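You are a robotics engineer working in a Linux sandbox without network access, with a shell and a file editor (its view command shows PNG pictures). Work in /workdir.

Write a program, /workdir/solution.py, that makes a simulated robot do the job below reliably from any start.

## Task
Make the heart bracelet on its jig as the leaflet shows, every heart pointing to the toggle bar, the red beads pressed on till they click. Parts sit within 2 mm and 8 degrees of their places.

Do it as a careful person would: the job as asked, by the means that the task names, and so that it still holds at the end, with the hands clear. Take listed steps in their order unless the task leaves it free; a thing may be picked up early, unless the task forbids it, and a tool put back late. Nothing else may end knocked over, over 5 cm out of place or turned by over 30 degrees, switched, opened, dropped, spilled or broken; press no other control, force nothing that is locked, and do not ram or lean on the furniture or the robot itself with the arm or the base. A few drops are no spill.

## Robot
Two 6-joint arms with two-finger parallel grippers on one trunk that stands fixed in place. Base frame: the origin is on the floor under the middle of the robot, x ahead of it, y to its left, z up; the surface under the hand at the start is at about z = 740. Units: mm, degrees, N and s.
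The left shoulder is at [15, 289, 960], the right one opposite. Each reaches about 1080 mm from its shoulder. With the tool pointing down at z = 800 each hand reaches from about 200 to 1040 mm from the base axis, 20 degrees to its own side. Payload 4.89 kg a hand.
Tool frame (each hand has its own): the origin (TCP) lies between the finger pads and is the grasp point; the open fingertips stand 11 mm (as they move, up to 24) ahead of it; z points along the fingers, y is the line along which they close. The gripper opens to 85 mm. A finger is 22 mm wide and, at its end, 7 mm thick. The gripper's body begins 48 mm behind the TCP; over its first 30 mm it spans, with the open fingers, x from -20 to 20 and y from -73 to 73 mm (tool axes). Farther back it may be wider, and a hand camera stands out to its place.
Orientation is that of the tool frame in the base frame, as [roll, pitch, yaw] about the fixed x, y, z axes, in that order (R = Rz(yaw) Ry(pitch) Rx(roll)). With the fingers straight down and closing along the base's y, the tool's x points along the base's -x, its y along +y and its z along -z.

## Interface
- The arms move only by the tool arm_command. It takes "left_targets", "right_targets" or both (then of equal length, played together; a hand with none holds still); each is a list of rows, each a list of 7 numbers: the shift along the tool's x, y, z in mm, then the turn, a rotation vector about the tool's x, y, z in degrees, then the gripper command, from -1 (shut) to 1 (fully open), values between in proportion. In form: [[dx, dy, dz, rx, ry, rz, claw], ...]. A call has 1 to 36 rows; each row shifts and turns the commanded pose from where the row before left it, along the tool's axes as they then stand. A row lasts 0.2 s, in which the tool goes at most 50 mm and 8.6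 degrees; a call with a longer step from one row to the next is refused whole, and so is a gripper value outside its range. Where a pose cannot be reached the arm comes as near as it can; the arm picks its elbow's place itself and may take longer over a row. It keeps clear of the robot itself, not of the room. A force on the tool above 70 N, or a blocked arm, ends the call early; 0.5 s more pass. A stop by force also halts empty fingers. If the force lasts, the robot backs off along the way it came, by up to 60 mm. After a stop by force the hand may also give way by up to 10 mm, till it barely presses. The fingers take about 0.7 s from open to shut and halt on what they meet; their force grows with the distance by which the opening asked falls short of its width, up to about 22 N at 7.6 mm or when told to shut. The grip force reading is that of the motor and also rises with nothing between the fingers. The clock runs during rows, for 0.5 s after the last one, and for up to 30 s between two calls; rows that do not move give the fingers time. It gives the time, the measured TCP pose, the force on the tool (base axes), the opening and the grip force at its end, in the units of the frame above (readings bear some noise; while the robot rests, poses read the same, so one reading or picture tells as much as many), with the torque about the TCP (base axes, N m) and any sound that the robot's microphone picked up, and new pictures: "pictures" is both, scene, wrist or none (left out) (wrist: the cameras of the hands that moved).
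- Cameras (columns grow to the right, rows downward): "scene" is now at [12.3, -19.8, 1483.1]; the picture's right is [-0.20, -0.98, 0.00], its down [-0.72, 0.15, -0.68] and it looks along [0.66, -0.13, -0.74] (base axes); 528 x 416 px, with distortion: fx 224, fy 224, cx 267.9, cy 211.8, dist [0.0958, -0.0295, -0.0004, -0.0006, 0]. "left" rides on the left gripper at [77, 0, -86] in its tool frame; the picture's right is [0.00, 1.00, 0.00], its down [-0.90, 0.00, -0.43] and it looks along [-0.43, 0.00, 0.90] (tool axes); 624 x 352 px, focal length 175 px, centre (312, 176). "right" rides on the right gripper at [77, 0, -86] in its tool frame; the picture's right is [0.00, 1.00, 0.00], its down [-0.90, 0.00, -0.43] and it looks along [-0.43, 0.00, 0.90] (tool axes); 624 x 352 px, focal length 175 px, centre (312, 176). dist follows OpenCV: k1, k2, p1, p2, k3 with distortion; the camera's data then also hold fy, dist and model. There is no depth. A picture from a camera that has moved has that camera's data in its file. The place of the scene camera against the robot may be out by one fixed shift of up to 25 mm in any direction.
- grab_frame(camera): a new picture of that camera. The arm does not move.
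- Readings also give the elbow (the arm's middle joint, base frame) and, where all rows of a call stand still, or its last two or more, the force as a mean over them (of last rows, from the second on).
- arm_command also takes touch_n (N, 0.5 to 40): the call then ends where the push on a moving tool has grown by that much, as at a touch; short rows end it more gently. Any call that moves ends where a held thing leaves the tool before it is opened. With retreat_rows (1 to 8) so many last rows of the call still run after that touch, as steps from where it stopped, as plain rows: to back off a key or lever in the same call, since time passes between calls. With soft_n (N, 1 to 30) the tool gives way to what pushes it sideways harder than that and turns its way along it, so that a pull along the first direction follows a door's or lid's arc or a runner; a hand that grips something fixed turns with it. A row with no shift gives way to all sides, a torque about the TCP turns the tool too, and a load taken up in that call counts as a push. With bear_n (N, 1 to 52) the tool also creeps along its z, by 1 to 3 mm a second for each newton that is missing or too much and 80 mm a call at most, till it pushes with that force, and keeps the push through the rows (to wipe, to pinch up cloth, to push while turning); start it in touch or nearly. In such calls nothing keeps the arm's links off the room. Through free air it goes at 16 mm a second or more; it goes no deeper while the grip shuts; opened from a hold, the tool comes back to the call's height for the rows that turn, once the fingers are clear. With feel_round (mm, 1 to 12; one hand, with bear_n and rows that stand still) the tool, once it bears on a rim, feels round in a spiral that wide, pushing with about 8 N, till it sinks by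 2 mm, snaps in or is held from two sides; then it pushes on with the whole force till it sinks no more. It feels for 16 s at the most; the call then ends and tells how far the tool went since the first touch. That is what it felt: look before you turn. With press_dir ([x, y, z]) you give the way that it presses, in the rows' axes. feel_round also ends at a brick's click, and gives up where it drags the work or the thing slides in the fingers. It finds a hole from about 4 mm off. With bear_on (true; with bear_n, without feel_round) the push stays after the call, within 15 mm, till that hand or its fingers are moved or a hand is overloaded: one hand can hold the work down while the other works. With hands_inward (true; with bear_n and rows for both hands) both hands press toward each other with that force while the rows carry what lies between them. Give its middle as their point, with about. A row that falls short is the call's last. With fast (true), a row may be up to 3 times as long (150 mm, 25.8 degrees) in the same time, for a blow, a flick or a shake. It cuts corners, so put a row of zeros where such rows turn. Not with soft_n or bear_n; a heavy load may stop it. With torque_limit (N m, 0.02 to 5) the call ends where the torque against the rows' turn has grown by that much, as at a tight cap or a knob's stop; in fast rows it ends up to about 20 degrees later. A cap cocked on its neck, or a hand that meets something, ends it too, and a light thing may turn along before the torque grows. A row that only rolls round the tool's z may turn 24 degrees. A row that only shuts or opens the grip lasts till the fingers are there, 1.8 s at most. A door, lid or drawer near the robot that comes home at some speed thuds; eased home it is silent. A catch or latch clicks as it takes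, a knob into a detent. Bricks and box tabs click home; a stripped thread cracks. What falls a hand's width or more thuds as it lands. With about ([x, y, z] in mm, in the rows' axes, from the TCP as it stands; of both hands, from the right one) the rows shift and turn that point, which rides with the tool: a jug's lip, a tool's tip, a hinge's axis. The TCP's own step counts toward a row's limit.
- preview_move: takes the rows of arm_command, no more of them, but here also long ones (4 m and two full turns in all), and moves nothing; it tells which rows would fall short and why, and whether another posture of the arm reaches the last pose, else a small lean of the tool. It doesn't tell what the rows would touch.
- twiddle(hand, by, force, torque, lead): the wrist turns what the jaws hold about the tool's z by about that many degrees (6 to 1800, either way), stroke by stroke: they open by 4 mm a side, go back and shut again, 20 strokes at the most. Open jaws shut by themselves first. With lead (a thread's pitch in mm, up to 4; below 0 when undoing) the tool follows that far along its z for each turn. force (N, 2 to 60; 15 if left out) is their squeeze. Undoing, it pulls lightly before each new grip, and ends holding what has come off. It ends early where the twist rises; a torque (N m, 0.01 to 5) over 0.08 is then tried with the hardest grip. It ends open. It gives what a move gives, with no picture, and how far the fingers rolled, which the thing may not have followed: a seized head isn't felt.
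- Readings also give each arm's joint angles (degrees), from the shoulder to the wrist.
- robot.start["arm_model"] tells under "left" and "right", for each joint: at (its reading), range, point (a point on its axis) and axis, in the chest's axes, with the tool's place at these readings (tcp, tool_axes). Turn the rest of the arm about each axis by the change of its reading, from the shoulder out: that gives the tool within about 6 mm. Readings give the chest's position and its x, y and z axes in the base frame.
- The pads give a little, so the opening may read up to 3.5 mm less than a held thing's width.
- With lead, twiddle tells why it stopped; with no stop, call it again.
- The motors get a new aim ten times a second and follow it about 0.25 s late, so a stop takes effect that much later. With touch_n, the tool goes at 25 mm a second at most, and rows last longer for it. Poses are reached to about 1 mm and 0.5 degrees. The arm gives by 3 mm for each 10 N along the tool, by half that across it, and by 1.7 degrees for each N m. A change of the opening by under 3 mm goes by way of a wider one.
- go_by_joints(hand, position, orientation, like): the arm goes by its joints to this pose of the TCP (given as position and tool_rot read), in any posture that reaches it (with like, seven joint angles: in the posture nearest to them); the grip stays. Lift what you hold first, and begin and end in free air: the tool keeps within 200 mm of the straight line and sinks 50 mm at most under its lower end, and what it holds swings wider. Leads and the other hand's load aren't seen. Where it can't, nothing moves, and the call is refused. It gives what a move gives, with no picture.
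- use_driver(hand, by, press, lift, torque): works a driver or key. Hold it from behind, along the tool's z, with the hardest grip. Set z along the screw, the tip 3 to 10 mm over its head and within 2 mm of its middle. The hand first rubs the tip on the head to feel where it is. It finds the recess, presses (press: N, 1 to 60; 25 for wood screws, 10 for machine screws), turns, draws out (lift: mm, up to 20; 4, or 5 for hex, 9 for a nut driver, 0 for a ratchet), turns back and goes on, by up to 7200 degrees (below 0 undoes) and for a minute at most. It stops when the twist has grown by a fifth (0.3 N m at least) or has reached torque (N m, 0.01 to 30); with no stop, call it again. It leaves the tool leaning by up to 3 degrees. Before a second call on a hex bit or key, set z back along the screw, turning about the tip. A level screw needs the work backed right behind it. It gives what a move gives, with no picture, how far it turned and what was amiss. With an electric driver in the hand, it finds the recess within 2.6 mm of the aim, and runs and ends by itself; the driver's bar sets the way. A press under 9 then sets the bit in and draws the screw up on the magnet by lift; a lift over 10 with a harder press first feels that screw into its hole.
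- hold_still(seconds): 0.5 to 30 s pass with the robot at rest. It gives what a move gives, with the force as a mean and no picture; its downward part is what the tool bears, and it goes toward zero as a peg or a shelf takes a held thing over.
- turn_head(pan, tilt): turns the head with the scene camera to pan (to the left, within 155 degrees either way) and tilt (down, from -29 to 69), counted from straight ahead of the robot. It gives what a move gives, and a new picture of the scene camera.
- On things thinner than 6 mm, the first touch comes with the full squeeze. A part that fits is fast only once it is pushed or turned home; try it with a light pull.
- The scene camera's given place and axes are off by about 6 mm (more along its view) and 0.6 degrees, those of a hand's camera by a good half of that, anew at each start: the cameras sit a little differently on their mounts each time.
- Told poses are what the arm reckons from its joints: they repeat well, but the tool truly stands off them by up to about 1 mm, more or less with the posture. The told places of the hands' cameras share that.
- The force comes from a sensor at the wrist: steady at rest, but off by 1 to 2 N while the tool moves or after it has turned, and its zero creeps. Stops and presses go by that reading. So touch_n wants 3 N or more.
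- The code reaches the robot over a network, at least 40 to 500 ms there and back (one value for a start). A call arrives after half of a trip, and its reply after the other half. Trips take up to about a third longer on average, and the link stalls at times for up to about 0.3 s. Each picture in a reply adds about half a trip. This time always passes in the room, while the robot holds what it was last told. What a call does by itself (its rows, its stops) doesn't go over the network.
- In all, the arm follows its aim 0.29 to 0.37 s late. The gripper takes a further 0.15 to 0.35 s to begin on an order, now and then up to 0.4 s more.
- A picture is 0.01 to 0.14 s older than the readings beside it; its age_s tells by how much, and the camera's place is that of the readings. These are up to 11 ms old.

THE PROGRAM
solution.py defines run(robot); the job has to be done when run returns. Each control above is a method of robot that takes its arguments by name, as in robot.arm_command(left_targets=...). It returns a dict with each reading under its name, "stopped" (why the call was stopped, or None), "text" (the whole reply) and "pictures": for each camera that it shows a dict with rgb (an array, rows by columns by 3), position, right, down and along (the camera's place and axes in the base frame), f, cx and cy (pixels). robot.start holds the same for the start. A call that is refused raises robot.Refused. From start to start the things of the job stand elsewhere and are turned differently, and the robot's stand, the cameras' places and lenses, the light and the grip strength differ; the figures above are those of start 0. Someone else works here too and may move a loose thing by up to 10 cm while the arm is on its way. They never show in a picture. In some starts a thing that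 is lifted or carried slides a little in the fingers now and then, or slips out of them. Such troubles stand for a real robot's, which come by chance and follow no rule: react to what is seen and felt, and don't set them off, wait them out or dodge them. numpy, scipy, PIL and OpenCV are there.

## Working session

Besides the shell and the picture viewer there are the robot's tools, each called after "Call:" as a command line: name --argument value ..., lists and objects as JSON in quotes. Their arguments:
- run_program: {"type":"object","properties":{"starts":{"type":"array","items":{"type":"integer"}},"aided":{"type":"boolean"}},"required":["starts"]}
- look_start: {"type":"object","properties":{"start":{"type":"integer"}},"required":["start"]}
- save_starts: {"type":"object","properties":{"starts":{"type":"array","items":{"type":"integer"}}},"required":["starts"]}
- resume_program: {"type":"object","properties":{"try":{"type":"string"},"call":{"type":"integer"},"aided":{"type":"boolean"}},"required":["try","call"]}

Start 0 reads:
time: 0.0
left_position: [549.5, 110.8, 1094.4]
left_tool_rot: [180.0, 0.0, -180.0]
left_force: [0.0, 0.0, 0.0]
left_moment: [0.0, 0.0, 0.0]
left_opening: 85.2
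left_grasp_force: 0.0
left_joint angles: [18.9, 9.9, 0.0, 86.2, 96.2, 90.0, 18.9]
left_elbow: [127.1, 390.0, 1378.9]
right_position: [603.8, -392.1, 1050.8]
right_tool_rot: [-180.0, 0.0, 180.0]
right_force: [0.0, 0.0, 0.0]
right_moment: [0.0, 0.0, 0.0]
right_opening: 85.2
right_grasp_force: 0.0
right_joint angles: [-11.3, 6.2, 0.0, 97.0, 103.2, 90.0, -11.3]
right_elbow: [106.9, -422.0, 1381.9]
chest position: [-0.1, 0.1, 960.0]
chest axes: [[1.0, 0.0, 0.0], [0.0, 1.0, 0.0], [0.0, 0.0, 1.0]]
head pan, tilt: [-11.4, 47.3]
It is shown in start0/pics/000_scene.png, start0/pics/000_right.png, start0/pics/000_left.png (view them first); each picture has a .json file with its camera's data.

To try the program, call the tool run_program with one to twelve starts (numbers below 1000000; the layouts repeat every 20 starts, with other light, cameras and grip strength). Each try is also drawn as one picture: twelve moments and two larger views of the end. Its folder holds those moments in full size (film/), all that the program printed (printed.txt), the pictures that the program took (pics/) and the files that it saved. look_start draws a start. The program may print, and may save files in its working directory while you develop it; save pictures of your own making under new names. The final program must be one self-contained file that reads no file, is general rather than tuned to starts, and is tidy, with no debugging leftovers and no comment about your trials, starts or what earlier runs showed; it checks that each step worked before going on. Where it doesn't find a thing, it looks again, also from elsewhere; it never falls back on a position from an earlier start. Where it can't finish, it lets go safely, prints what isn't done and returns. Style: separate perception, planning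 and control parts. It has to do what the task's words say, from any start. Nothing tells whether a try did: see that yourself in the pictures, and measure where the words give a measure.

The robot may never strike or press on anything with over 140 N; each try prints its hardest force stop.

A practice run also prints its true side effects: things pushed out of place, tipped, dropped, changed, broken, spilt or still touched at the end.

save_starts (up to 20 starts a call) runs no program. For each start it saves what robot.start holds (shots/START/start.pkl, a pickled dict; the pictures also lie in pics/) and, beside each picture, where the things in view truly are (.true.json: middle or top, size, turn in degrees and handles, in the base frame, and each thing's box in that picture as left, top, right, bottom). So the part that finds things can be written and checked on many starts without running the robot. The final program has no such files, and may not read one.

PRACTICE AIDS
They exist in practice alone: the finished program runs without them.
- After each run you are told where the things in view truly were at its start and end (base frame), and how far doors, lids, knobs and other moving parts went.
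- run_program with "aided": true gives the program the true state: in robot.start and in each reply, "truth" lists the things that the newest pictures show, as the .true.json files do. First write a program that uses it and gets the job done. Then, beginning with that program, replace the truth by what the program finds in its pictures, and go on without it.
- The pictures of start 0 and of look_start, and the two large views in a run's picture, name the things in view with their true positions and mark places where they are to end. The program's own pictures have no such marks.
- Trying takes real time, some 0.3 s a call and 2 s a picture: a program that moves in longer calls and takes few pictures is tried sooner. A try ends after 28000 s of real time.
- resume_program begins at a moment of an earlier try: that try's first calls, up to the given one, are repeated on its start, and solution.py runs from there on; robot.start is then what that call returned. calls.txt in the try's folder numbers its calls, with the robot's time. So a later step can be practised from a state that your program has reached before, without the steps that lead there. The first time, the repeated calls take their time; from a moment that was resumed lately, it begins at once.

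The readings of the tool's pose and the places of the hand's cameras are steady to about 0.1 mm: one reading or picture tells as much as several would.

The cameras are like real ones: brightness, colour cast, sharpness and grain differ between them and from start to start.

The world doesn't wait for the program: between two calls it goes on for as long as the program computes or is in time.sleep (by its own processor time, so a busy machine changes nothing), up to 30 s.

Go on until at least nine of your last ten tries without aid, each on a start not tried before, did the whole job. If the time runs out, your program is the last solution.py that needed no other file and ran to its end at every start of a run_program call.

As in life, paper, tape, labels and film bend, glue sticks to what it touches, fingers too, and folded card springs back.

```bash
cd /workdir; ls -laR . | head -50; for f in start0/pics/*.json; do echo $f; cat $f; echo; done; nproc; free -g; python3 -c "import cv2, numpy, scipy, sys; print(sys.version, cv2.__version__, numpy.__version__, scipy.__version__)"
```

```text
.:
total 16
drwxr-xr-x  4 agent agent 4096 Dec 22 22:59 .
drwxr-xr-x 22 root  root  4096 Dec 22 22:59 ..
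drwxr-xr-x  2 agent agent 4096 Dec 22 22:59 pics
drwxr-xr-x  3 agent agent 4096 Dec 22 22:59 start0

./pics:
total 8
drwxr-xr-x 2 agent agent 4096 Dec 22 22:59 .
drwxr-xr-x 4 agent agent 4096 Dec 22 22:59 ..

./start0:
total 12
drwxr-xr-x 3 agent agent 4096 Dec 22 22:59 .
drwxr-xr-x 4 agent agent 4096 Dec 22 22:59 ..
drwxr-xr-x 2 agent agent 4096 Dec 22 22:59 pics

./start0/pics:
total 880
drwxr-xr-x 2 agent agent   4096 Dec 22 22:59 .
drwxr-xr-x 3 agent agent   4096 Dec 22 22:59 ..
-rw-r--r-- 1 agent agent    195 Jan  1  1970 000_left.json
-rw-r--r-- 1 agent agent 287990 Jan  1  1970 000_left.png
-rw-r--r-- 1 agent agent    196 Jan  1  1970 000_right.json
-rw-r--r-- 1 agent agent 298571 Jan  1  1970 000_right.png
-rw-r--r-- 1 agent agent    275 Jan  1  1970 000_scene.json
-rw-r--r-- 1 agent agent 289702 Jan  1  1970 000_scene.png
start0/pics/000_left.json
{"position": [471.8, 110.9, 1180.8], "right": [0.0005, 1.0, -0.0004], "down": [0.9025, -0.0003, 0.4309], "along": [0.4309, -0.0005, -0.9025], "f": 174.8, "cx": 312.0, "cy": 176.0, "age_s": 0.027}
start0/pics/000_right.json
{"position": [526.6, -392.2, 1136.4], "right": [-0.0001, 1.0, -0.0004], "down": [0.9024, 0.0003, 0.4309], "along": [0.4309, -0.0003, -0.9024], "f": 174.8, "cx": 312.0, "cy": 176.0, "age_s": 0.029}
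start0/pics/000_scene.json
{"position": [12.3, -19.8, 1483.1], "right": [-0.1976, -0.9803, 0.0], "down": [-0.7207, 0.1453, -0.6778], "along": [0.6644, -0.134, -0.7352], "f": 224.0, "cx": 267.9, "cy": 211.8, "fy": 224.0, "dist": [0.0958, -0.0295, -0.0004, -0.0006, 0], "model": "radial", "age_s": 0.038}
2
               total        used        free      shared  buff/cache   available
Mem:               3           0           3           0           0           3
Swap:              0           0           0
3.13.15 (main, Aug  5 2026, 12:25:43) [GCC 15.3.0] 4.12.0 2.3.5 1.16.1
```

View /workdir/start0/pics/000_scene.png

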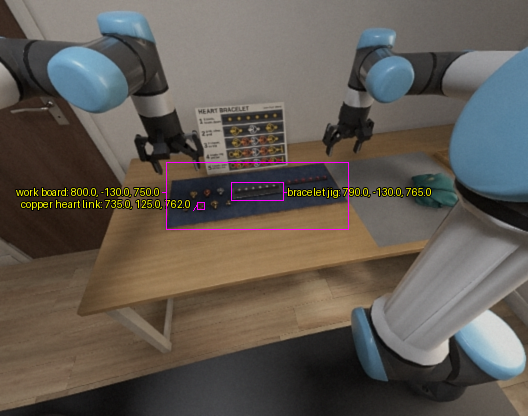

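View /workdir/start0/pics/000_right.png

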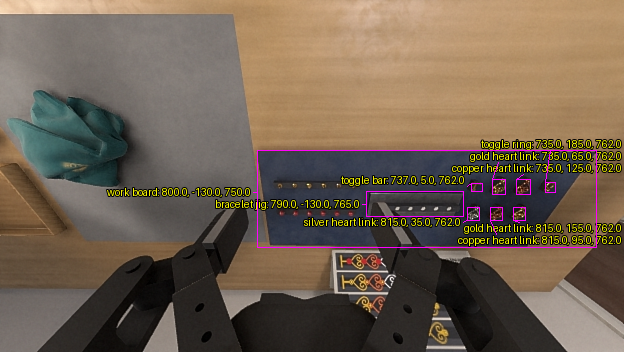

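View /workdir/start0/pics/000_left.png

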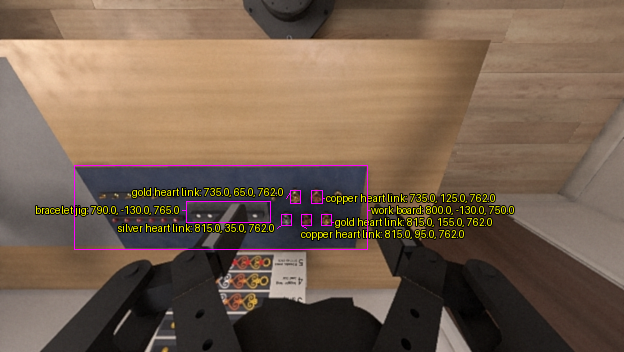

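Call:
save_starts --starts '[0,1,2,3,4,5,6,7,8,9,10,11,12,13,14,15,16,17,18,19]'

```text
shots/0: start.pkl, pics/000_scene.true.json, pics/000_right.true.json, pics/000_left.true.json
shots/1: start.pkl, pics/000_scene.true.json, pics/000_right.true.json, pics/000_left.true.json
shots/2: start.pkl, pics/000_scene.true.json, pics/000_right.true.json, pics/000_left.true.json
shots/3: start.pkl, pics/000_scene.true.json, pics/000_right.true.json, pics/000_left.true.json
shots/4: start.pkl, pics/000_scene.true.json, pics/000_right.true.json, pics/000_left.true.json
shots/5: start.pkl, pics/000_scene.true.json, pics/000_right.true.json, pics/000_left.true.json
shots/6: start.pkl, pics/000_scene.true.json, pics/000_right.true.json, pics/000_left.true.json
shots/7: start.pkl, pics/000_scene.true.json, pics/000_right.true.json, pics/000_left.true.json
shots/8: start.pkl, pics/000_scene.true.json, pics/000_right.true.json, pics/000_left.true.json
shots/9: start.pkl, pics/000_scene.true.json, pics/000_right.true.json, pics/000_left.true.json
shots/10: start.pkl, pics/000_scene.true.json, pics/000_right.true.json, pics/000_left.true.json
shots/11: start.pkl, pics/000_scene.true.json, pics/000_right.true.json, pics/000_left.true.json
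shots/12: start.pkl, pics/000_scene.true.json, pics/000_right.true.json, pics/000_left.true.json
shots/13: start.pkl, pics/000_scene.true.json, pics/000_right.true.json, pics/000_left.true.json
shots/14: start.pkl, pics/000_scene.true.json, pics/000_right.true.json, pics/000_left.true.json
shots/15: start.pkl, pics/000_scene.true.json, pics/000_right.true.json, pics/000_left.true.json
shots/16: start.pkl, pics/000_scene.true.json, pics/000_right.true.json, pics/000_left.true.json
shots/17: start.pkl, pics/000_scene.true.json, pics/000_right.true.json, pics/000_left.true.json
shots/18: start.pkl, pics/000_scene.true.json, pics/000_right.true.json, pics/000_left.true.json
shots/19: start.pkl, pics/000_scene.true.json, pics/000_right.true.json, pics/000_left.true.json
```

Call:
look_start --start 1

```text
time: 0.0
left_position: [582.0, 220.7, 1057.2]
left_tool_rot: [-180.0, 0.0, -180.0]
left_force: [0.0, 0.0, 0.0]
left_moment: [0.0, 0.0, 0.0]
left_opening: 85.1
left_grasp_force: 0.1
left_joint angles: [7.0, 8.0, 0.0, 94.0, 102.0, 90.0, 7.0]
left_elbow: [117.9, 405.9, 1381.1]
right_position: [506.4, -241.1, 1085.9]
right_tool_rot: [-180.0, 0.0, 180.0]
right_force: [0.0, 0.0, 0.0]
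right_moment: [0.0, 0.0, 0.0]
right_opening: 85.1
right_grasp_force: 0.0
right_joint angles: [5.7, -3.5, 0.0, 101.8, 98.3, 90.0, 5.7]
right_elbow: [33.1, -416.0, 1383.9]
chest position: [0.1, -0.1, 960.0]
chest axes: [[1.0, 0.0, 0.0], [0.0, 1.0, 0.0], [0.0, 0.0, 1.0]]
head pan, tilt: [1.7, 49.4]
pictures: runs/002_start1/pics/000_scene.png, runs/002_start1/pics/000_right.png, runs/002_start1/pics/000_left.png
```

```bash
cd /workdir; for f in shots/0/pics/*.true.json; do echo $f; cat $f; echo; done; python3 -c "
import pickle
d=pickle.load(open('shots/0/start.pkl','rb'))
for k,v in d.items():
    if k=='pictures':
        for c,p in v.items(): print(c,{a:(b if a!='rgb' else b.shape) for a,b in p.items()})
    else: print(k,repr(v))
"
```

```text
shots/0/pics/000_left.true.json
{"time_s": 0.0, "things": [{"name": "gold heart link", "centre": [815.0, 155.0, 762.0], "size": [41.0, 29.0, 2.0], "yaw": -180.0, "tilt": 0, "foot_top_z": [761.0, 763.0], "box": [321, 214, 331, 225]}, {"name": "copper heart link", "centre": [815.0, 95.0, 762.0], "size": [41.0, 29.0, 2.0], "yaw": -180.0, "tilt": 0, "foot_top_z": [761.0, 763.0], "box": [301, 214, 311, 225]}, {"name": "silver heart link", "centre": [815.0, 35.0, 762.0], "size": [41.0, 29.0, 2.0], "yaw": -180.0, "tilt": 0, "foot_top_z": [761.0, 763.0], "box": [281, 214, 291, 225]}, {"name": "copper heart link", "centre": [735.0, 125.0, 762.0], "size": [41.0, 29.0, 2.0], "yaw": -180.0, "tilt": 0, "foot_top_z": [761.0, 763.0], "box": [311, 190, 322, 203]}, {"name": "gold heart link", "centre": [735.0, 65.0, 762.0], "size": [41.0, 29.0, 2.0], "yaw": -180.0, "tilt": 0, "foot_top_z": [761.0, 763.0], "box": [290, 190, 300, 203]}, {"name": "toggle bar", "centre": [737.0, 5.0, 762.0], "size": [23.0, 24.0, 2.0], "yaw": -180.0, "tilt": 0, "foot_top_z":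 [761.0, 763.0]}, {"name": "toggle ring", "centre": [735.0, 185.0, 762.0], "size": [26.0, 18.0, 2.0], "yaw": 180.0, "tilt": 0, "foot_top_z": [761.0, 763.0]}, {"name": "bracelet jig", "centre": [790.0, -130.0, 765.0], "size": [230.0, 70.0, 32.0], "yaw": -90.0, "tilt": 0, "foot_top_z": [749.0, 781.0], "box": [186, 201, 270, 222]}, {"name": "work board", "centre": [800.0, -130.0, 750.0], "size": [780.0, 300.0, 21.0], "yaw": -90.0, "tilt": 0, "foot_top_z": [740.0, 761.0], "box": [74, 165, 367, 249]}]}
shots/0/pics/000_right.true.json
{"time_s": 0.0, "things": [{"name": "gold heart link", "centre": [815.0, 155.0, 762.0], "size": [41.0, 29.0, 2.0], "yaw": -180.0, "tilt": 0, "foot_top_z": [761.0, 763.0], "box": [513, 207, 525, 220]}, {"name": "copper heart link", "centre": [815.0, 95.0, 762.0], "size": [41.0, 29.0, 2.0], "yaw": -180.0, "tilt": 0, "foot_top_z": [761.0, 763.0], "box": [490, 207, 502, 220]}, {"name": "silver heart link", "centre": [815.0, 35.0, 762.0], "size": [41.0, 29.0, 2.0], "yaw": -180.0, "tilt": 0, "foot_top_z": [761.0, 763.0], "box": [467, 207, 479, 220]}, {"name": "copper heart link", "centre": [735.0, 125.0, 762.0], "size": [41.0, 29.0, 2.0], "yaw": -180.0, "tilt": 0, "foot_top_z": [761.0, 763.0], "box": [516, 179, 530, 194]}, {"name": "gold heart link", "centre": [735.0, 65.0, 762.0], "size": [41.0, 29.0, 2.0], "yaw": -180.0, "tilt": 0, "foot_top_z": [761.0, 763.0], "box": [492, 179, 505, 194]}, {"name": "toggle bar", "centre": [737.0, 5.0, 762.0], "size": [23.0, 24.0, 2.0], "yaw": -180.0, "tilt": 0, "foot_top_z": [761.0, 763.0], "box": [471, 183, 482, 191]}, {"name": "toggle ring", "centre": [735.0, 185.0, 762.0], "size": [26.0, 18.0, 2.0], "yaw": 180.0, "tilt": 0, "foot_top_z": [761.0, 763.0], "box": [545, 182, 555, 192]}, {"name": "bracelet jig", "centre":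 [790.0, -130.0, 765.0], "size": [230.0, 70.0, 32.0], "yaw": -90.0, "tilt": 0, "foot_top_z": [749.0, 781.0], "box": [366, 191, 463, 216]}, {"name": "work board", "centre": [800.0, -130.0, 750.0], "size": [780.0, 300.0, 21.0], "yaw": -90.0, "tilt": 0, "foot_top_z": [740.0, 761.0], "box": [257, 150, 596, 247]}]}
shots/0/pics/000_scene.true.json
{"time_s": 0.0, "things": [{"name": "gold heart link", "centre": [815.0, 155.0, 762.0], "size": [41.0, 29.0, 2.0], "yaw": -180.0, "tilt": 0, "foot_top_z": [761.0, 763.0]}, {"name": "copper heart link", "centre": [815.0, 95.0, 762.0], "size": [41.0, 29.0, 2.0], "yaw": -180.0, "tilt": 0, "foot_top_z": [761.0, 763.0]}, {"name": "silver heart link", "centre": [815.0, 35.0, 762.0], "size": [41.0, 29.0, 2.0], "yaw": -180.0, "tilt": 0, "foot_top_z": [761.0, 763.0]}, {"name": "copper heart link", "centre": [735.0, 125.0, 762.0], "size": [41.0, 29.0, 2.0], "yaw": -180.0, "tilt": 0, "foot_top_z": [761.0, 763.0], "box": [197, 202, 204, 209]}, {"name": "gold heart link", "centre": [735.0, 65.0, 762.0], "size": [41.0, 29.0, 2.0], "yaw": -180.0, "tilt": 0, "foot_top_z": [761.0, 763.0]}, {"name": "toggle bar", "centre": [737.0, 5.0, 762.0], "size": [23.0, 24.0, 2.0], "yaw": -180.0, "tilt": 0, "foot_top_z": [761.0, 763.0]}, {"name": "toggle ring", "centre": [735.0, 185.0, 762.0], "size": [26.0, 18.0, 2.0], "yaw": 180.0, "tilt": 0, "foot_top_z": [761.0, 763.0]}, {"name": "bracelet jig", "centre": [790.0, -130.0, 765.0], "size": [230.0, 70.0, 32.0], "yaw": -90.0, "tilt": 0, "foot_top_z": [749.0, 781.0], "box": [231, 182, 283, 200]}, {"name": "work board", "centre": [800.0, -130.0, 750.0], "size": [780.0, 300.0, 21.0], "yaw": -90.0, "tilt": 0, "foot_top_z": [740.0, 761.0], "box": [166, 162, 348, 229]}]}
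stopped None
text 'time: 0.0\nleft_position: [549.5, 110.8, 1094.4]\nleft_tool_rot: [180.0, 0.0, -180.0]\nleft_force: [0.0, 0.0, 0.0]\nleft_moment: [0.0, 0.0, 0.0]\nleft_opening: 85.2\nleft_grasp_force: 0.0\nleft_joint angles: [18.9, 9.9, 0.0, 86.2, 96.2, 90.0, 18.9]\nleft_elbow: [127.1, 390.0, 1378.9]\nright_position: [603.8, -392.1, 1050.8]\nright_tool_rot: [-180.0, 0.0, 180.0]\nright_force: [0.0, 0.0, 0.0]\nright_moment: [0.0, 0.0, 0.0]\nright_opening: 85.2\nright_grasp_force: 0.0\nright_joint angles: [-11.3, 6.2, 0.0, 97.0, 103.2, 90.0, -11.3]\nright_elbow: [106.9, -422.0, 1381.9]\nchest position: [-0.1, 0.1, 960.0]\nchest axes: [[1.0, 0.0, 0.0], [0.0, 1.0, 0.0], [0.0, 0.0, 1.0]]\nhead pan, tilt: [-11.4, 47.3]'
time 0.0
left_position [549.5, 110.8, 1094.4]
left_tool_rot [180.0, 0.0, -180.0]
left_force [0.0, 0.0, 0.0]
left_moment [0.0, 0.0, 0.0]
left_opening 85.2
left_grasp_force 0.0
left_joint angles [18.9, 9.9, 0.0, 86.2, 96.2, 90.0, 18.9]
left_elbow [127.1, 390.0, 1378.9]
right_position [603.8, -392.1, 1050.8]
right_tool_rot [-180.0, 0.0, 180.0]
right_force [0.0, 0.0, 0.0]
right_moment [0.0, 0.0, 0.0]
right_opening 85.2
right_grasp_force 0.0
right_joint angles [-11.3, 6.2, 0.0, 97.0, 103.2, 90.0, -11.3]
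right_elbow [106.9, -422.0, 1381.9]
chest position [-0.1, 0.1, 960.0]
chest axes [[1.0, 0.0, 0.0], [0.0, 1.0, 0.0], [0.0, 0.0, 1.0]]
head pan, tilt [-11.4, 47.3]
scene {'position': array([  12.3,  -19.8, 1483.1]), 'right': array([-0.1976, -0.9803,  0.    ]), 'down': array([-0.7207,  0.1453, -0.6778]), 'along': array([ 0.6644, -0.134 , -0.7352]), 'f': 224.0, 'cx': 267.9, 'cy': 211.8, 'fy': 224.0, 'dist': array([ 0.0958, -0.0295, -0.0004, -0.0006,  0.    ]), 'model': 'radial', 'age_s': 0.038, 'rgb': (416, 528, 3)}
right {'position': array([ 526.6, -392.2, 1136.4]), 'right': array([-1.e-04,  1.e+00, -4.e-04]), 'down': array([9.024e-01, 3.000e-04, 4.309e-01]), 'along': array([ 4.309e-01, -3.000e-04, -9.024e-01]), 'f': 174.8, 'cx': 312.0, 'cy': 176.0, 'age_s': 0.029, 'rgb': (352, 624, 3)}
left {'position': array([ 471.8,  110.9, 1180.8]), 'right': array([ 5.e-04,  1.e+00, -4.e-04]), 'down': array([ 9.025e-01, -3.000e-04,  4.309e-01]), 'along': array([ 4.309e-01, -5.000e-04, -9.025e-01]), 'f': 174.8, 'cx': 312.0, 'cy': 176.0, 'age_s': 0.027, 'rgb': (352, 624, 3)}
arm_model {'left': {'at': [18.89, 9.94, 0.0, 86.25, 96.2, 89.98, 18.89], 'range': [[-170.0, 170.0], [-95.0, 112.0], [0.0, 0.0], [2.0, 164.0], [-66.0, 273.0], [-170.0, 170.0], [-175.0, 175.0]], 'point': [[60.0, 420.0, 0.0], [15.3, 289.4, 0.0], [15.3, 289.4, 0.0], [127.1, 389.6, 418.6], [495.9, 263.5, 376.4], [454.7, 143.3, 376.4], [549.4, 110.9, 276.4]], 'axis': [[0.0, 0.0, -1.0], [0.3238, 0.9461, 0.0], [0.0, 0.0, 0.0], [0.3238, 0.9461, 0.0], [-0.3238, -0.9461, 0.0], [0.9461, -0.3238, 0.0002], [-0.0001, 0.0004, 1.0]], 'slides': [False, False, False, False, False, False, False], 'tcp': [549.4, 110.8, 134.4], 'tool_axes': [[-1.0, 0.0001, -0.0001], [0.0001, 1.0, -0.0004], [0.0001, -0.0004, -1.0]]}, 'right': {'at': [-11.32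, 6.22, 0.0, 96.99, 103.23, 90.01, -11.35], 'range': [[-170.0, 170.0], [-95.0, 112.0], [0.0, 0.0], [2.0, 164.0], [-66.0, 273.0], [-170.0, 170.0], [-175.0, 175.0]], 'point': [[60.0, -420.0, 0.0], [87.1, -284.7, 0.0], [87.1, -284.7, 0.0], [106.5, -422.2, 422.5], [480.7, -497.1, 332.9], [505.7, -372.5, 332.9], [603.7, -392.2, 232.9]], 'axis': [[0.0, 0.0, 1.0], [0.1962, 0.9806, 0.0], [0.0, 0.0, 0.0], [0.1962, 0.9806, 0.0], [-0.1962, -0.9806, 0.0], [-0.9806, 0.1962, -0.0002], [0.0002, -0.0002, -1.0]], 'slides': [False, False, False, False, False, False, False], 'tcp': [603.8, -392.2, 90.9], 'tool_axes': [[-1.0, -0.0005, -0.0002], [-0.0005, 1.0, -0.0002], [0.0002, -0.0002, -1.0]]}}
```

View /workdir/runs/002_start1/pics/000_scene.png

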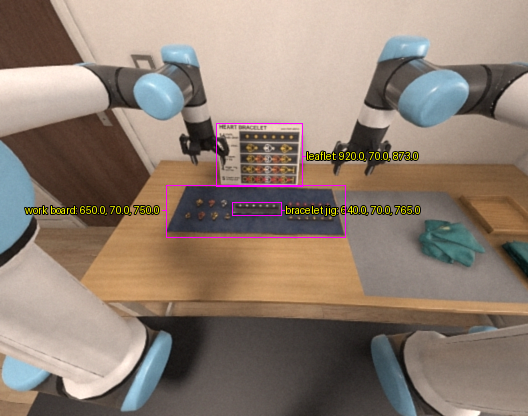

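```bash
cd /workdir; python3 -c "
import json,pickle
for s in range(20):
    th={}
    for c in ['scene','left','right']:
        for t in json.load(open(f'shots/{s}/pics/000_{c}.true.json'))['things']:
            th[(t['name'],tuple(t['centre']))]=t
    d=pickle.load(open(f'shots/{s}/start.pkl','rb'))
    print('start',s,d['left_position'],d['right_position'],d['head pan, tilt'], d['chest position'], [round(d['pictures'][c]['f'],1) for c in ['scene','left','right']], d['pictures']['left'].get('dist'))
    for k,t in sorted(th.items()):
        print('    ',t['name'],t['centre'],t['size'],t['yaw'])
" | head -150
python3 -c "
from PIL import Image
W=Image.new('RGB',(528*4,416*5))
for s in range(20):
    W.paste(Image.open(f'/workdir/shots/{s}/pics/000_scene.png'),(528*(s%4),416*(s//4)))
W.save('/workdir/pics/all_scene.png')
"
```

```text
start 0 [549.5, 110.8, 1094.4] [603.8, -392.1, 1050.8] [-11.4, 47.3] [-0.1, 0.1, 960.0] [224.0, 174.8, 174.8] None
     bracelet jig [790.0, -130.0, 765.0] [230.0, 70.0, 32.0] -90.0
     copper heart link [735.0, 125.0, 762.0] [41.0, 29.0, 2.0] -180.0
     copper heart link [815.0, 95.0, 762.0] [41.0, 29.0, 2.0] -180.0
     gold heart link [735.0, 65.0, 762.0] [41.0, 29.0, 2.0] -180.0
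     gold heart link [815.0, 155.0, 762.0] [41.0, 29.0, 2.0] -180.0
     silver heart link [815.0, 35.0, 762.0] [41.0, 29.0, 2.0] -180.0
     toggle bar [737.0, 5.0, 762.0] [23.0, 24.0, 2.0] -180.0
     toggle ring [735.0, 185.0, 762.0] [26.0, 18.0, 2.0] 180.0
     work board [800.0, -130.0, 750.0] [780.0, 300.0, 21.0] -90.0
start 1 [582.0, 220.7, 1057.2] [506.4, -241.1, 1085.9] [1.7, 49.4] [0.1, -0.1, 960.0] [195.3, 174.8, 174.8] None
     bracelet jig [640.0, 70.0, 765.0] [230.0, 70.0, 32.0] -90.0
     cap bead [665.0, -270.0, 766.0] [12.0, 12.0, 10.0] -90.0
     cap bead [665.0, -234.0, 766.0] [12.0, 12.0, 10.0] -90.0
     cap bead [665.0, -198.0, 766.0] [12.0, 12.0, 10.0] -90.0
     copper heart link [585.0, 325.0, 762.0] [41.0, 29.0, 2.0] -180.0
     copper heart link [665.0, 295.0, 762.0] [41.0, 29.0, 2.0] -180.0
     gold heart link [585.0, 265.0, 762.0] [41.0, 29.0, 2.0] -180.0
     gold heart link [665.0, 355.0, 762.0] [41.0, 29.0, 2.0] -180.0
     leaflet [920.0, 70.0, 873.0] [420.0, 193.0, 265.0] -90.0
     silver heart link [665.0, 235.0, 762.0] [41.0, 29.0, 2.0] -180.0
     toggle bar [587.0, 205.0, 762.0] [23.0, 24.0, 2.0] -180.0
     toggle ring [585.0, 385.0, 762.0] [26.0, 18.0, 2.0] 180.0
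     work board [650.0, 70.0, 750.0] [780.0, 300.0, 21.0] -90.0
start 2 [554.4, 84.1, 1082.5] [543.0, -351.0, 1065.8] [-9.0, 45.2] [0.1, -0.0, 960.1] [246.7, 174.8, 174.8] None
     bracelet jig [790.0, -80.0, 765.0] [230.0, 70.0, 32.0] -90.0
     copper heart link [735.0, 175.0, 762.0] [41.0, 29.0, 2.0] -180.0
     copper heart link [815.0, 145.0, 762.0] [41.0, 29.0, 2.0] -180.0
     gold heart link [735.0, 115.0, 762.0] [41.0, 29.0, 2.0] -180.0
     gold heart link [815.0, 205.0, 762.0] [41.0, 29.0, 2.0] -180.0
     silver heart link [815.0, 85.0, 762.0] [41.0, 29.0, 2.0] -180.0
     toggle bar [737.0, 55.0, 762.0] [23.0, 24.0, 2.0] -180.0
     work board [800.0, -80.0, 750.0] [780.0, 300.0, 21.0] -90.0
start 3 [536.1, 164.4, 1020.2] [675.9, -379.4, 1000.7] [3.7, 47.0] [0.2, 0.1, 959.8] [205.9, 174.8, 174.8] None
     cap bead [715.0, -320.0, 766.0] [12.0, 12.0, 10.0] -90.0
     cap bead [715.0, -284.0, 766.0] [12.0, 12.0, 10.0] -90.0
     cap bead [715.0, -248.0, 766.0] [12.0, 12.0, 10.0] -90.0
     cap bead [715.0, -212.0, 766.0] [12.0, 12.0, 10.0] -90.0
     cap bead [715.0, -184.0, 766.0] [12.0, 12.0, 10.0] -33.0
     cap bead [715.0, -140.0, 766.0] [12.0, 12.0, 10.0] -90.0
     copper heart link [635.0, 275.0, 762.0] [41.0, 29.0, 2.0] -180.0
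     copper heart link [715.0, 245.0, 762.0] [41.0, 29.0, 2.0] -180.0
     gold heart link [635.0, 215.0, 762.0] [41.0, 29.0, 2.0] -180.0
     gold heart link [715.0, 305.0, 762.0] [41.0, 29.0, 2.0] -180.0
     link stud [635.0, -248.0, 765.0] [10.0, 10.0, 13.0] -90.0
     link stud [635.0, -176.0, 765.0] [10.0, 10.0, 13.0] -90.0
     link stud [635.0, -140.0, 765.0] [10.0, 10.0, 13.0] -90.0
     silver heart link [715.0, 185.0, 762.0] [41.0, 29.0, 2.0] -180.0
     toggle bar [637.0, 155.0, 762.0] [23.0, 24.0, 2.0] -180.0
     toggle ring [635.0, 335.0, 762.0] [26.0, 18.0, 2.0] 180.0
start 4 [544.4, 137.0, 1042.9] [663.2, -421.7, 1040.3] [-5.6, 48.8] [-0.1, 0.1, 960.0] [235.1, 174.8, 174.8] None
     bracelet jig [640.0, -80.0, 765.0] [230.0, 70.0, 32.0] -90.0
     cap bead [665.0, -420.0, 766.0] [12.0, 12.0, 10.0] -90.0
     cap bead [665.0, -384.0, 766.0] [12.0, 12.0, 10.0] -90.0
     cap bead [665.0, -348.0, 766.0] [12.0, 12.0, 10.0] -90.0
     cap bead [665.0, -312.0, 766.0] [12.0, 12.0, 10.0] -90.0
     cap bead [665.0, -276.0, 766.0] [12.0, 12.0, 10.0] -90.0
     cap bead [665.0, -240.0, 766.0] [12.0, 12.0, 10.0] -90.0
     copper heart link [585.0, 175.0, 762.0] [41.0, 29.0, 2.0] -180.0
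     copper heart link [665.0, 145.0, 762.0] [41.0, 29.0, 2.0] -180.0
     gold heart link [585.0, 115.0, 762.0] [41.0, 29.0, 2.0] -180.0
     gold heart link [665.0, 205.0, 762.0] [41.0, 29.0, 2.0] -180.0
     silver heart link [665.0, 85.0, 762.0] [41.0, 29.0, 2.0] -180.0
     toggle bar [587.0, 55.0, 762.0] [23.0, 24.0, 2.0] -180.0
     toggle ring [585.0, 235.0, 762.0] [26.0, 18.0, 2.0] 180.0
     work board [650.0, -80.0, 750.0] [780.0, 300.0, 21.0] -90.0
start 5 [611.0, 207.4, 1055.5] [577.3, -395.0, 1023.3] [-4.3, 44.9] [-0.1, 0.1, 959.9] [244.6, 174.8, 174.8] None
     bracelet jig [740.0, -80.0, 765.0] [230.0, 70.0, 32.0] -90.0
     cap bead [765.0, -420.0, 766.0] [12.0, 12.0, 10.0] -90.0
     cap bead [765.0, -384.0, 766.0] [12.0, 12.0, 10.0] -90.0
     cap bead [765.0, -348.0, 766.0] [12.0, 12.0, 10.0] -90.0
     cap bead [765.0, -312.0, 766.0] [12.0, 12.0, 10.0] -90.0
     copper heart link [685.0, 175.0, 762.0] [41.0, 29.0, 2.0] -180.0
     copper heart link [765.0, 145.0, 762.0] [41.0, 29.0, 2.0] -180.0
     gold heart link [685.0, 115.0, 762.0] [41.0, 29.0, 2.0] -180.0
     gold heart link [765.0, 205.0, 762.0] [41.0, 29.0, 2.0] -180.0
     silver heart link [765.0, 85.0, 762.0] [41.0, 29.0, 2.0] -180.0
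     toggle bar [687.0, 55.0, 762.0] [23.0, 24.0, 2.0] -180.0
     toggle ring [685.0, 235.0, 762.0] [26.0, 18.0, 2.0] -180.0
     work board [750.0, -80.0, 750.0] [780.0, 300.0, 21.0] -90.0
start 6 [551.3, 105.4, 993.6] [584.2, -402.3, 1032.6] [-7.1, 38.8] [-0.0, 0.1, 960.0] [249.1, 174.8, 174.8] None
     cap bead [665.0, -348.0, 766.0] [12.0, 12.0, 10.0] -90.0
     cap bead [665.0, -312.0, 766.0] [12.0, 12.0, 10.0] -90.0
     cap bead [665.0, -276.0, 766.0] [12.0, 12.0, 10.0] -90.0
     cap bead [665.0, -240.0, 766.0] [12.0, 12.0, 10.0] -90.0
     copper heart link [585.0, 175.0, 762.0] [41.0, 29.0, 2.0] -180.0
     copper heart link [665.0, 145.0, 762.0] [41.0, 29.0, 2.0] -180.0
     gold heart link [585.0, 115.0, 762.0] [41.0, 29.0, 2.0] -180.0
     gold heart link [665.0, 205.0, 762.0] [41.0, 29.0, 2.0] -180.0
     link stud [585.0, -420.0, 765.0] [10.0, 10.0, 13.0] -90.0
     link stud [585.0, -384.0, 765.0] [10.0, 10.0, 13.0] -90.0
     link stud [585.0, -348.0, 765.0] [10.0, 10.0, 13.0] -90.0
     link stud [585.0, -312.0, 765.0] [10.0, 10.0, 13.0] -90.0
     link stud [585.0, -276.0, 765.0] [10.0, 10.0, 13.0] -90.0
     silver heart link [665.0, 85.0, 762.0] [41.0, 29.0, 2.0] -180.0
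     toggle bar [587.0, 55.0, 762.0] [23.0, 24.0, 2.0] -180.0
     toggle ring [585.0, 235.0, 762.0] [26.0, 18.0, 2.0] 180.0
start 7 [544.6, 132.8, 1087.0] [536.2, -411.3, 1012.3] [-5.9, 35.2] [0.1, 0.0, 959.9] [201.8, 174.8, 174.8] None
     copper heart link [735.0, 125.0, 762.0] [41.0, 29.0, 2.0] -180.0
     copper heart link [815.0, 95.0, 762.0] [41.0, 29.0, 2.0] -180.0
     gold heart link [735.0, 65.0, 762.0] [41.0, 29.0, 2.0] -180.0
     gold heart link [815.0, 155.0, 762.0] [41.0, 29.0, 2.0] -180.0
     silver heart link [815.0, 35.0, 762.0] [41.0, 29.0, 2.0] -180.0
     toggle ring [735.0, 185.0, 762.0] [26.0, 18.0, 2.0] -180.0
start 8 [627.3, 158.7, 1080.4] [621.1, -355.4, 1048.3] [-4.4, 44.9] [-0.0, -0.1, 959.8] [234.2, 174.8, 174.8] None
     bracelet jig [740.0, -80.0, 765.0] [230.0, 70.0, 32.0] -90.0
     copper heart link [685.0, 175.0, 762.0] [41.0, 29.0, 2.0] -180.0
     copper heart link [765.0, 145.0, 762.0] [41.0, 29.0, 2.0] -180.0
     gold heart link [685.0, 115.0, 762.0] [41.0, 29.0, 2.0] -180.0
     gold heart link [765.0, 205.0, 762.0] [41.0, 29.0, 2.0] -180.0
     silver heart link [765.0, 85.0, 762.0] [41.0, 29.0, 2.0] -180.0
     toggle bar [687.0, 55.0, 762.0] [23.0, 24.0, 2.0] -180.0
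     toggle ring [685.0, 235.0, 762.0] [26.0, 18.0, 2.0] 180.0
     work board [750.0, -80.0, 750.0] [780.0, 300.0, 21.0] -90.0
start 9 [553.1, 89.5, 1074.2] [543.3, -321.8, 1018.3] [-6.6, 45.5] [-0.1, 0.1, 960.1] [252.1, 174.8, 174.8] None
     bracelet jig [740.0, -80.0, 765.0] [230.0, 70.0, 32.0] -90.0
     copper heart link [685.0, 175.0, 762.0] [41.0, 29.0, 2.0] -180.0
     copper heart link [765.0, 145.0, 762.0] [41.0, 29.0, 2.0] -180.0
     gold heart link [685.0, 115.0, 762.0] [41.0, 29.0, 2.0] -180.0
     gold heart link [765.0, 205.0, 762.0] [41.0, 29.0, 2.0] -180.0
     silver heart link [765.0, 85.0, 762.0] [41.0, 29.0, 2.0] -180.0
     toggle ring [685.0, 235.0, 762.0] [26.0, 18.0, 2.0] 180.0
     work board [750.0, -80.0, 750.0] [780.0, 300.0, 21.0] -90.0
start 10 [574.6, 310.8, 1069.0] [625.8, -189.8, 1084.6] [4.6, 45.9] [-0.1, 0.0, 960.0] [249.2, 174.8, 174.8] None
     bracelet jig [790.0, 70.0, 765.0] [230.0, 70.0, 32.0] -90.0
     copper heart link [735.0, 325.0, 762.0] [41.0, 29.0, 2.0] -180.0
     copper heart link [815.0, 295.0, 762.0] [41.0, 29.0, 2.0] -180.0
     gold heart link [735.0, 265.0, 762.0] [41.0, 29.0, 2.0] -180.0
     gold heart link [815.0, 355.0, 762.0] [41.0, 29.0, 2.0] -180.0
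     silver heart link [815.0, 235.0, 762.0] [41.0, 29.0, 2.0] -180.0
     toggle ring [735.0, 385.0, 762.0] [26.0, 18.0, 2.0] 180.0
start 11 [547.8, 119.1, 1090.0] [497.3, -353.7, 1074.6] [-6.7, 45.0] [0.1, -0.1, 960.1] [213.7, 174.8, 174.8] None
     copper heart link [685.0, 125.0, 762.0] [41.0, 29.0, 2.0] -180.0
     copper heart link [765.0, 95.0, 762.0] [41.0, 29.0, 2.0] -180.0
     gold heart link [685.0, 65.0, 762.0] [41.0, 29.0, 2.0] -180.0
     gold heart link [765.0, 155.0, 762.0] [41.0, 29.0, 2.0] -180.0
     silver heart link [765.0, 35.0, 762.0] [41.0, 29.0, 2.0] -180.0
     toggle ring [685.0, 185.0, 762.0] [26.0, 18.0, 2.0] -180.0
start 12 [537.8, 158.4, 1060.7] [592.7, -359.6, 1024.5] [-7.3, 48.8] [-0.0, 0.1, 959.9] [205.7, 174.8, 174.8] None
     bracelet jig [690.0, -30.0, 765.0] [230.0, 70.0, 32.0] -90.0
     copper heart link [635.0, 225.0, 762.0] [41.0, 29.0, 2.0] -180.0
     copper heart link [715.0, 195.0, 762.0] [41.0, 29.0, 2.0] -180.0
     gold heart link [635.0, 165.0, 762.0] [41.0, 29.0, 2.0] -180.0
     gold heart link [715.0, 255.0, 762.0] [41.0, 29.0, 2.0] -180.0
     silver heart link [715.0, 135.0, 762.0] [41.0, 29.0, 2.0] -180.0
     toggle bar [637.0, 105.0, 762.0] [23.0, 24.0, 2.0] -180.0
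     toggle ring [635.0, 285.0, 762.0] [26.0, 18.0, 2.0] -180.0
     work board [700.0, -30.0, 750.0] [780.0, 300.0, 21.0] -90.0
start 13 [549.5, 111.6, 1081.4] [546.7, -296.5, 1096.2] [-3.5, 46.5] [-0.1, -0.1, 960.1] [251.3, 174.8, 174.8] None
     bracelet jig [740.0, -80.0, 765.0] [230.0, 70.0, 32.0] -90.0Exception ignored on flushing sys.stdout:
BrokenPipeError: [Errno 32] Broken pipe
```

View /workdir/pics/all_scene.png

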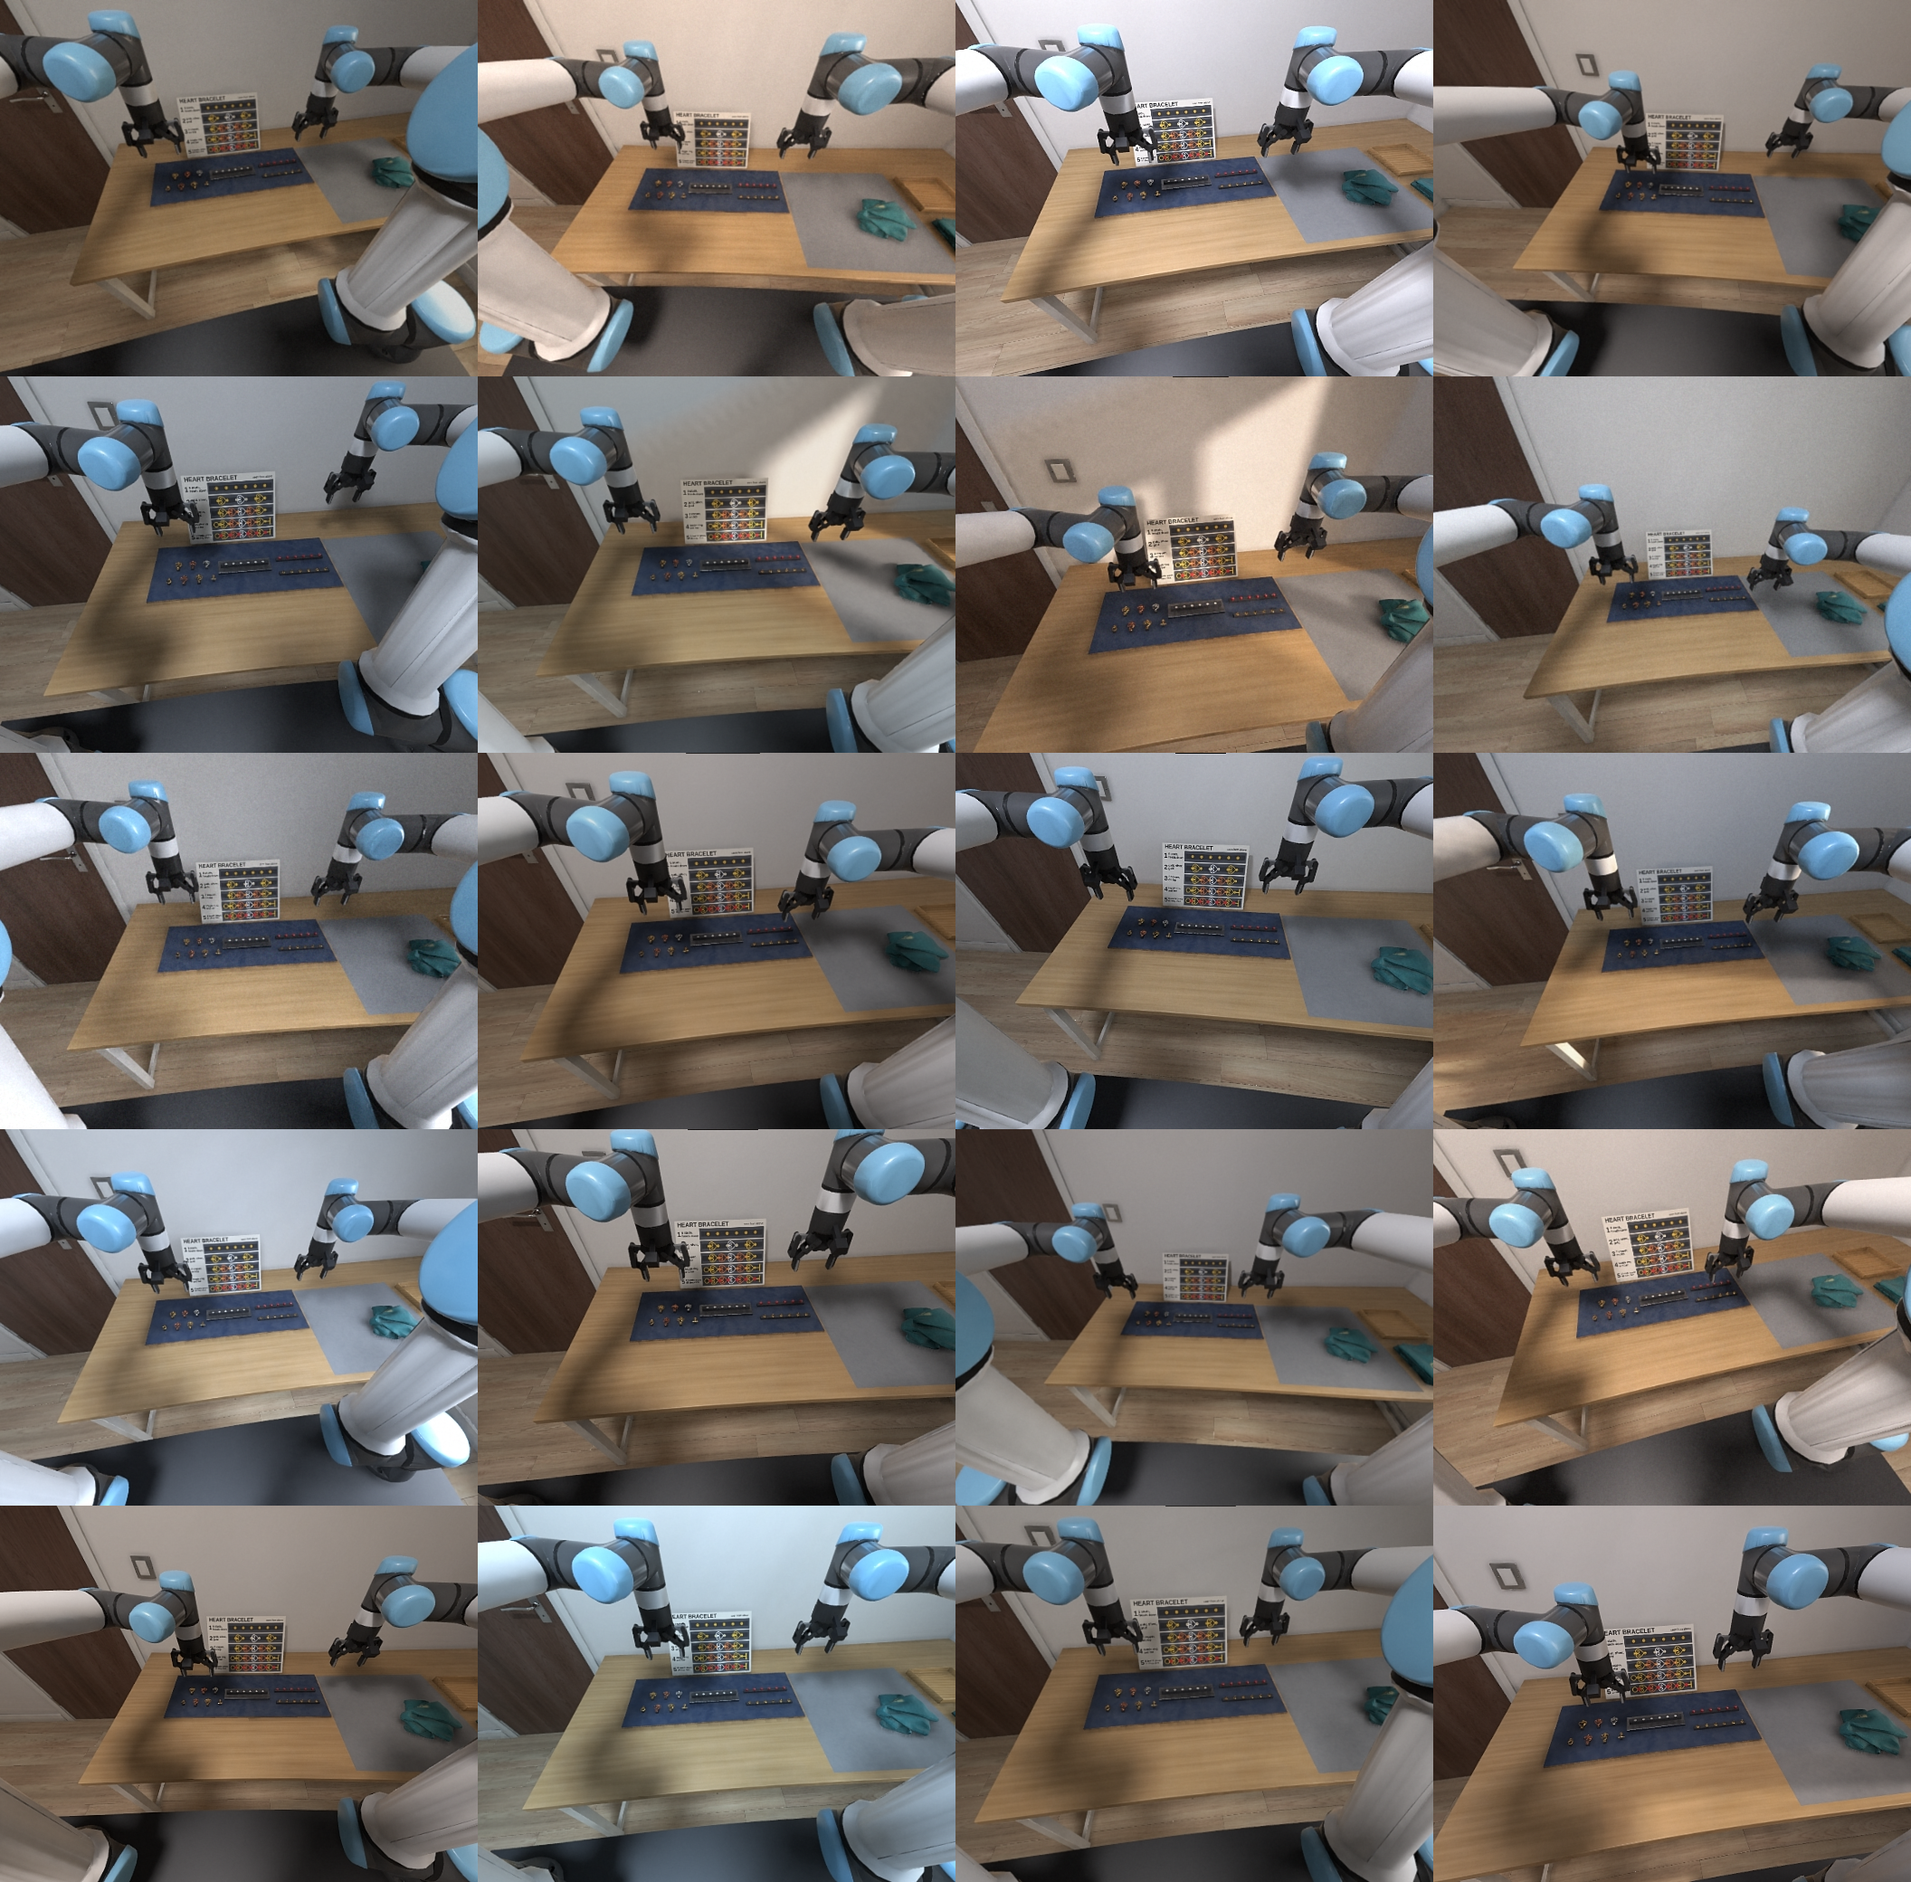

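```bash
cd /workdir; python3 -c "
import json,pickle
for s in range(20):
    th={}
    for c in ['scene','left','right']:
        for t in json.load(open(f'shots/{s}/pics/000_{c}.true.json'))['things']:
            th[(t['name'],tuple(t['centre']))]=t
    d=pickle.load(open(f'shots/{s}/start.pkl','rb'))
    sil=[t for t in th.values() if t['name'].startswith('silver')]
    if not sil: print(s,'none');continue
    c=sil[0]['centre']; J=(c[0]-25,c[1]-165)
    odd=[]
    for k,t in sorted(th.items()):
        rel=(t['centre'][0]-J[0],t['centre'][1]-J[1],t['centre'][2])
        if abs(t['yaw']) not in (90,180) or (t['name'] in('cap bead','link stud') and (rel[1]+160)%36!=0): odd.append((t['name'],rel,t['yaw'],t['tilt']))
    print(s,'jig',J,len(th),odd)
"

```

```text
0 jig (790.0, -130.0) 9 []
1 jig (640.0, 70.0) 13 []
2 jig (790.0, -80.0) 8 []
3 jig (690.0, 20.0) 16 [('cap bead', (25.0, -204.0, 766.0), -33.0, 0)]
4 jig (640.0, -80.0) 15 []
5 jig (740.0, -80.0) 13 []
6 jig (640.0, -80.0) 16 []
7 jig (790.0, -130.0) 6 []
8 jig (740.0, -80.0) 9 []
9 jig (740.0, -80.0) 8 []
10 jig (790.0, 70.0) 7 []
11 jig (740.0, -130.0) 6 []
12 jig (690.0, -30.0) 9 []
13 jig (740.0, -80.0) 7 []
14 jig (790.0, 70.0) 6 []
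15 jig (740.0, -130.0) 16 []
16 jig (690.0, -30.0) 13 []
17 jig (690.0, -30.0) 9 []
18 jig (690.0, -30.0) 16 []
19 jig (690.0, -30.0) 14 []
```

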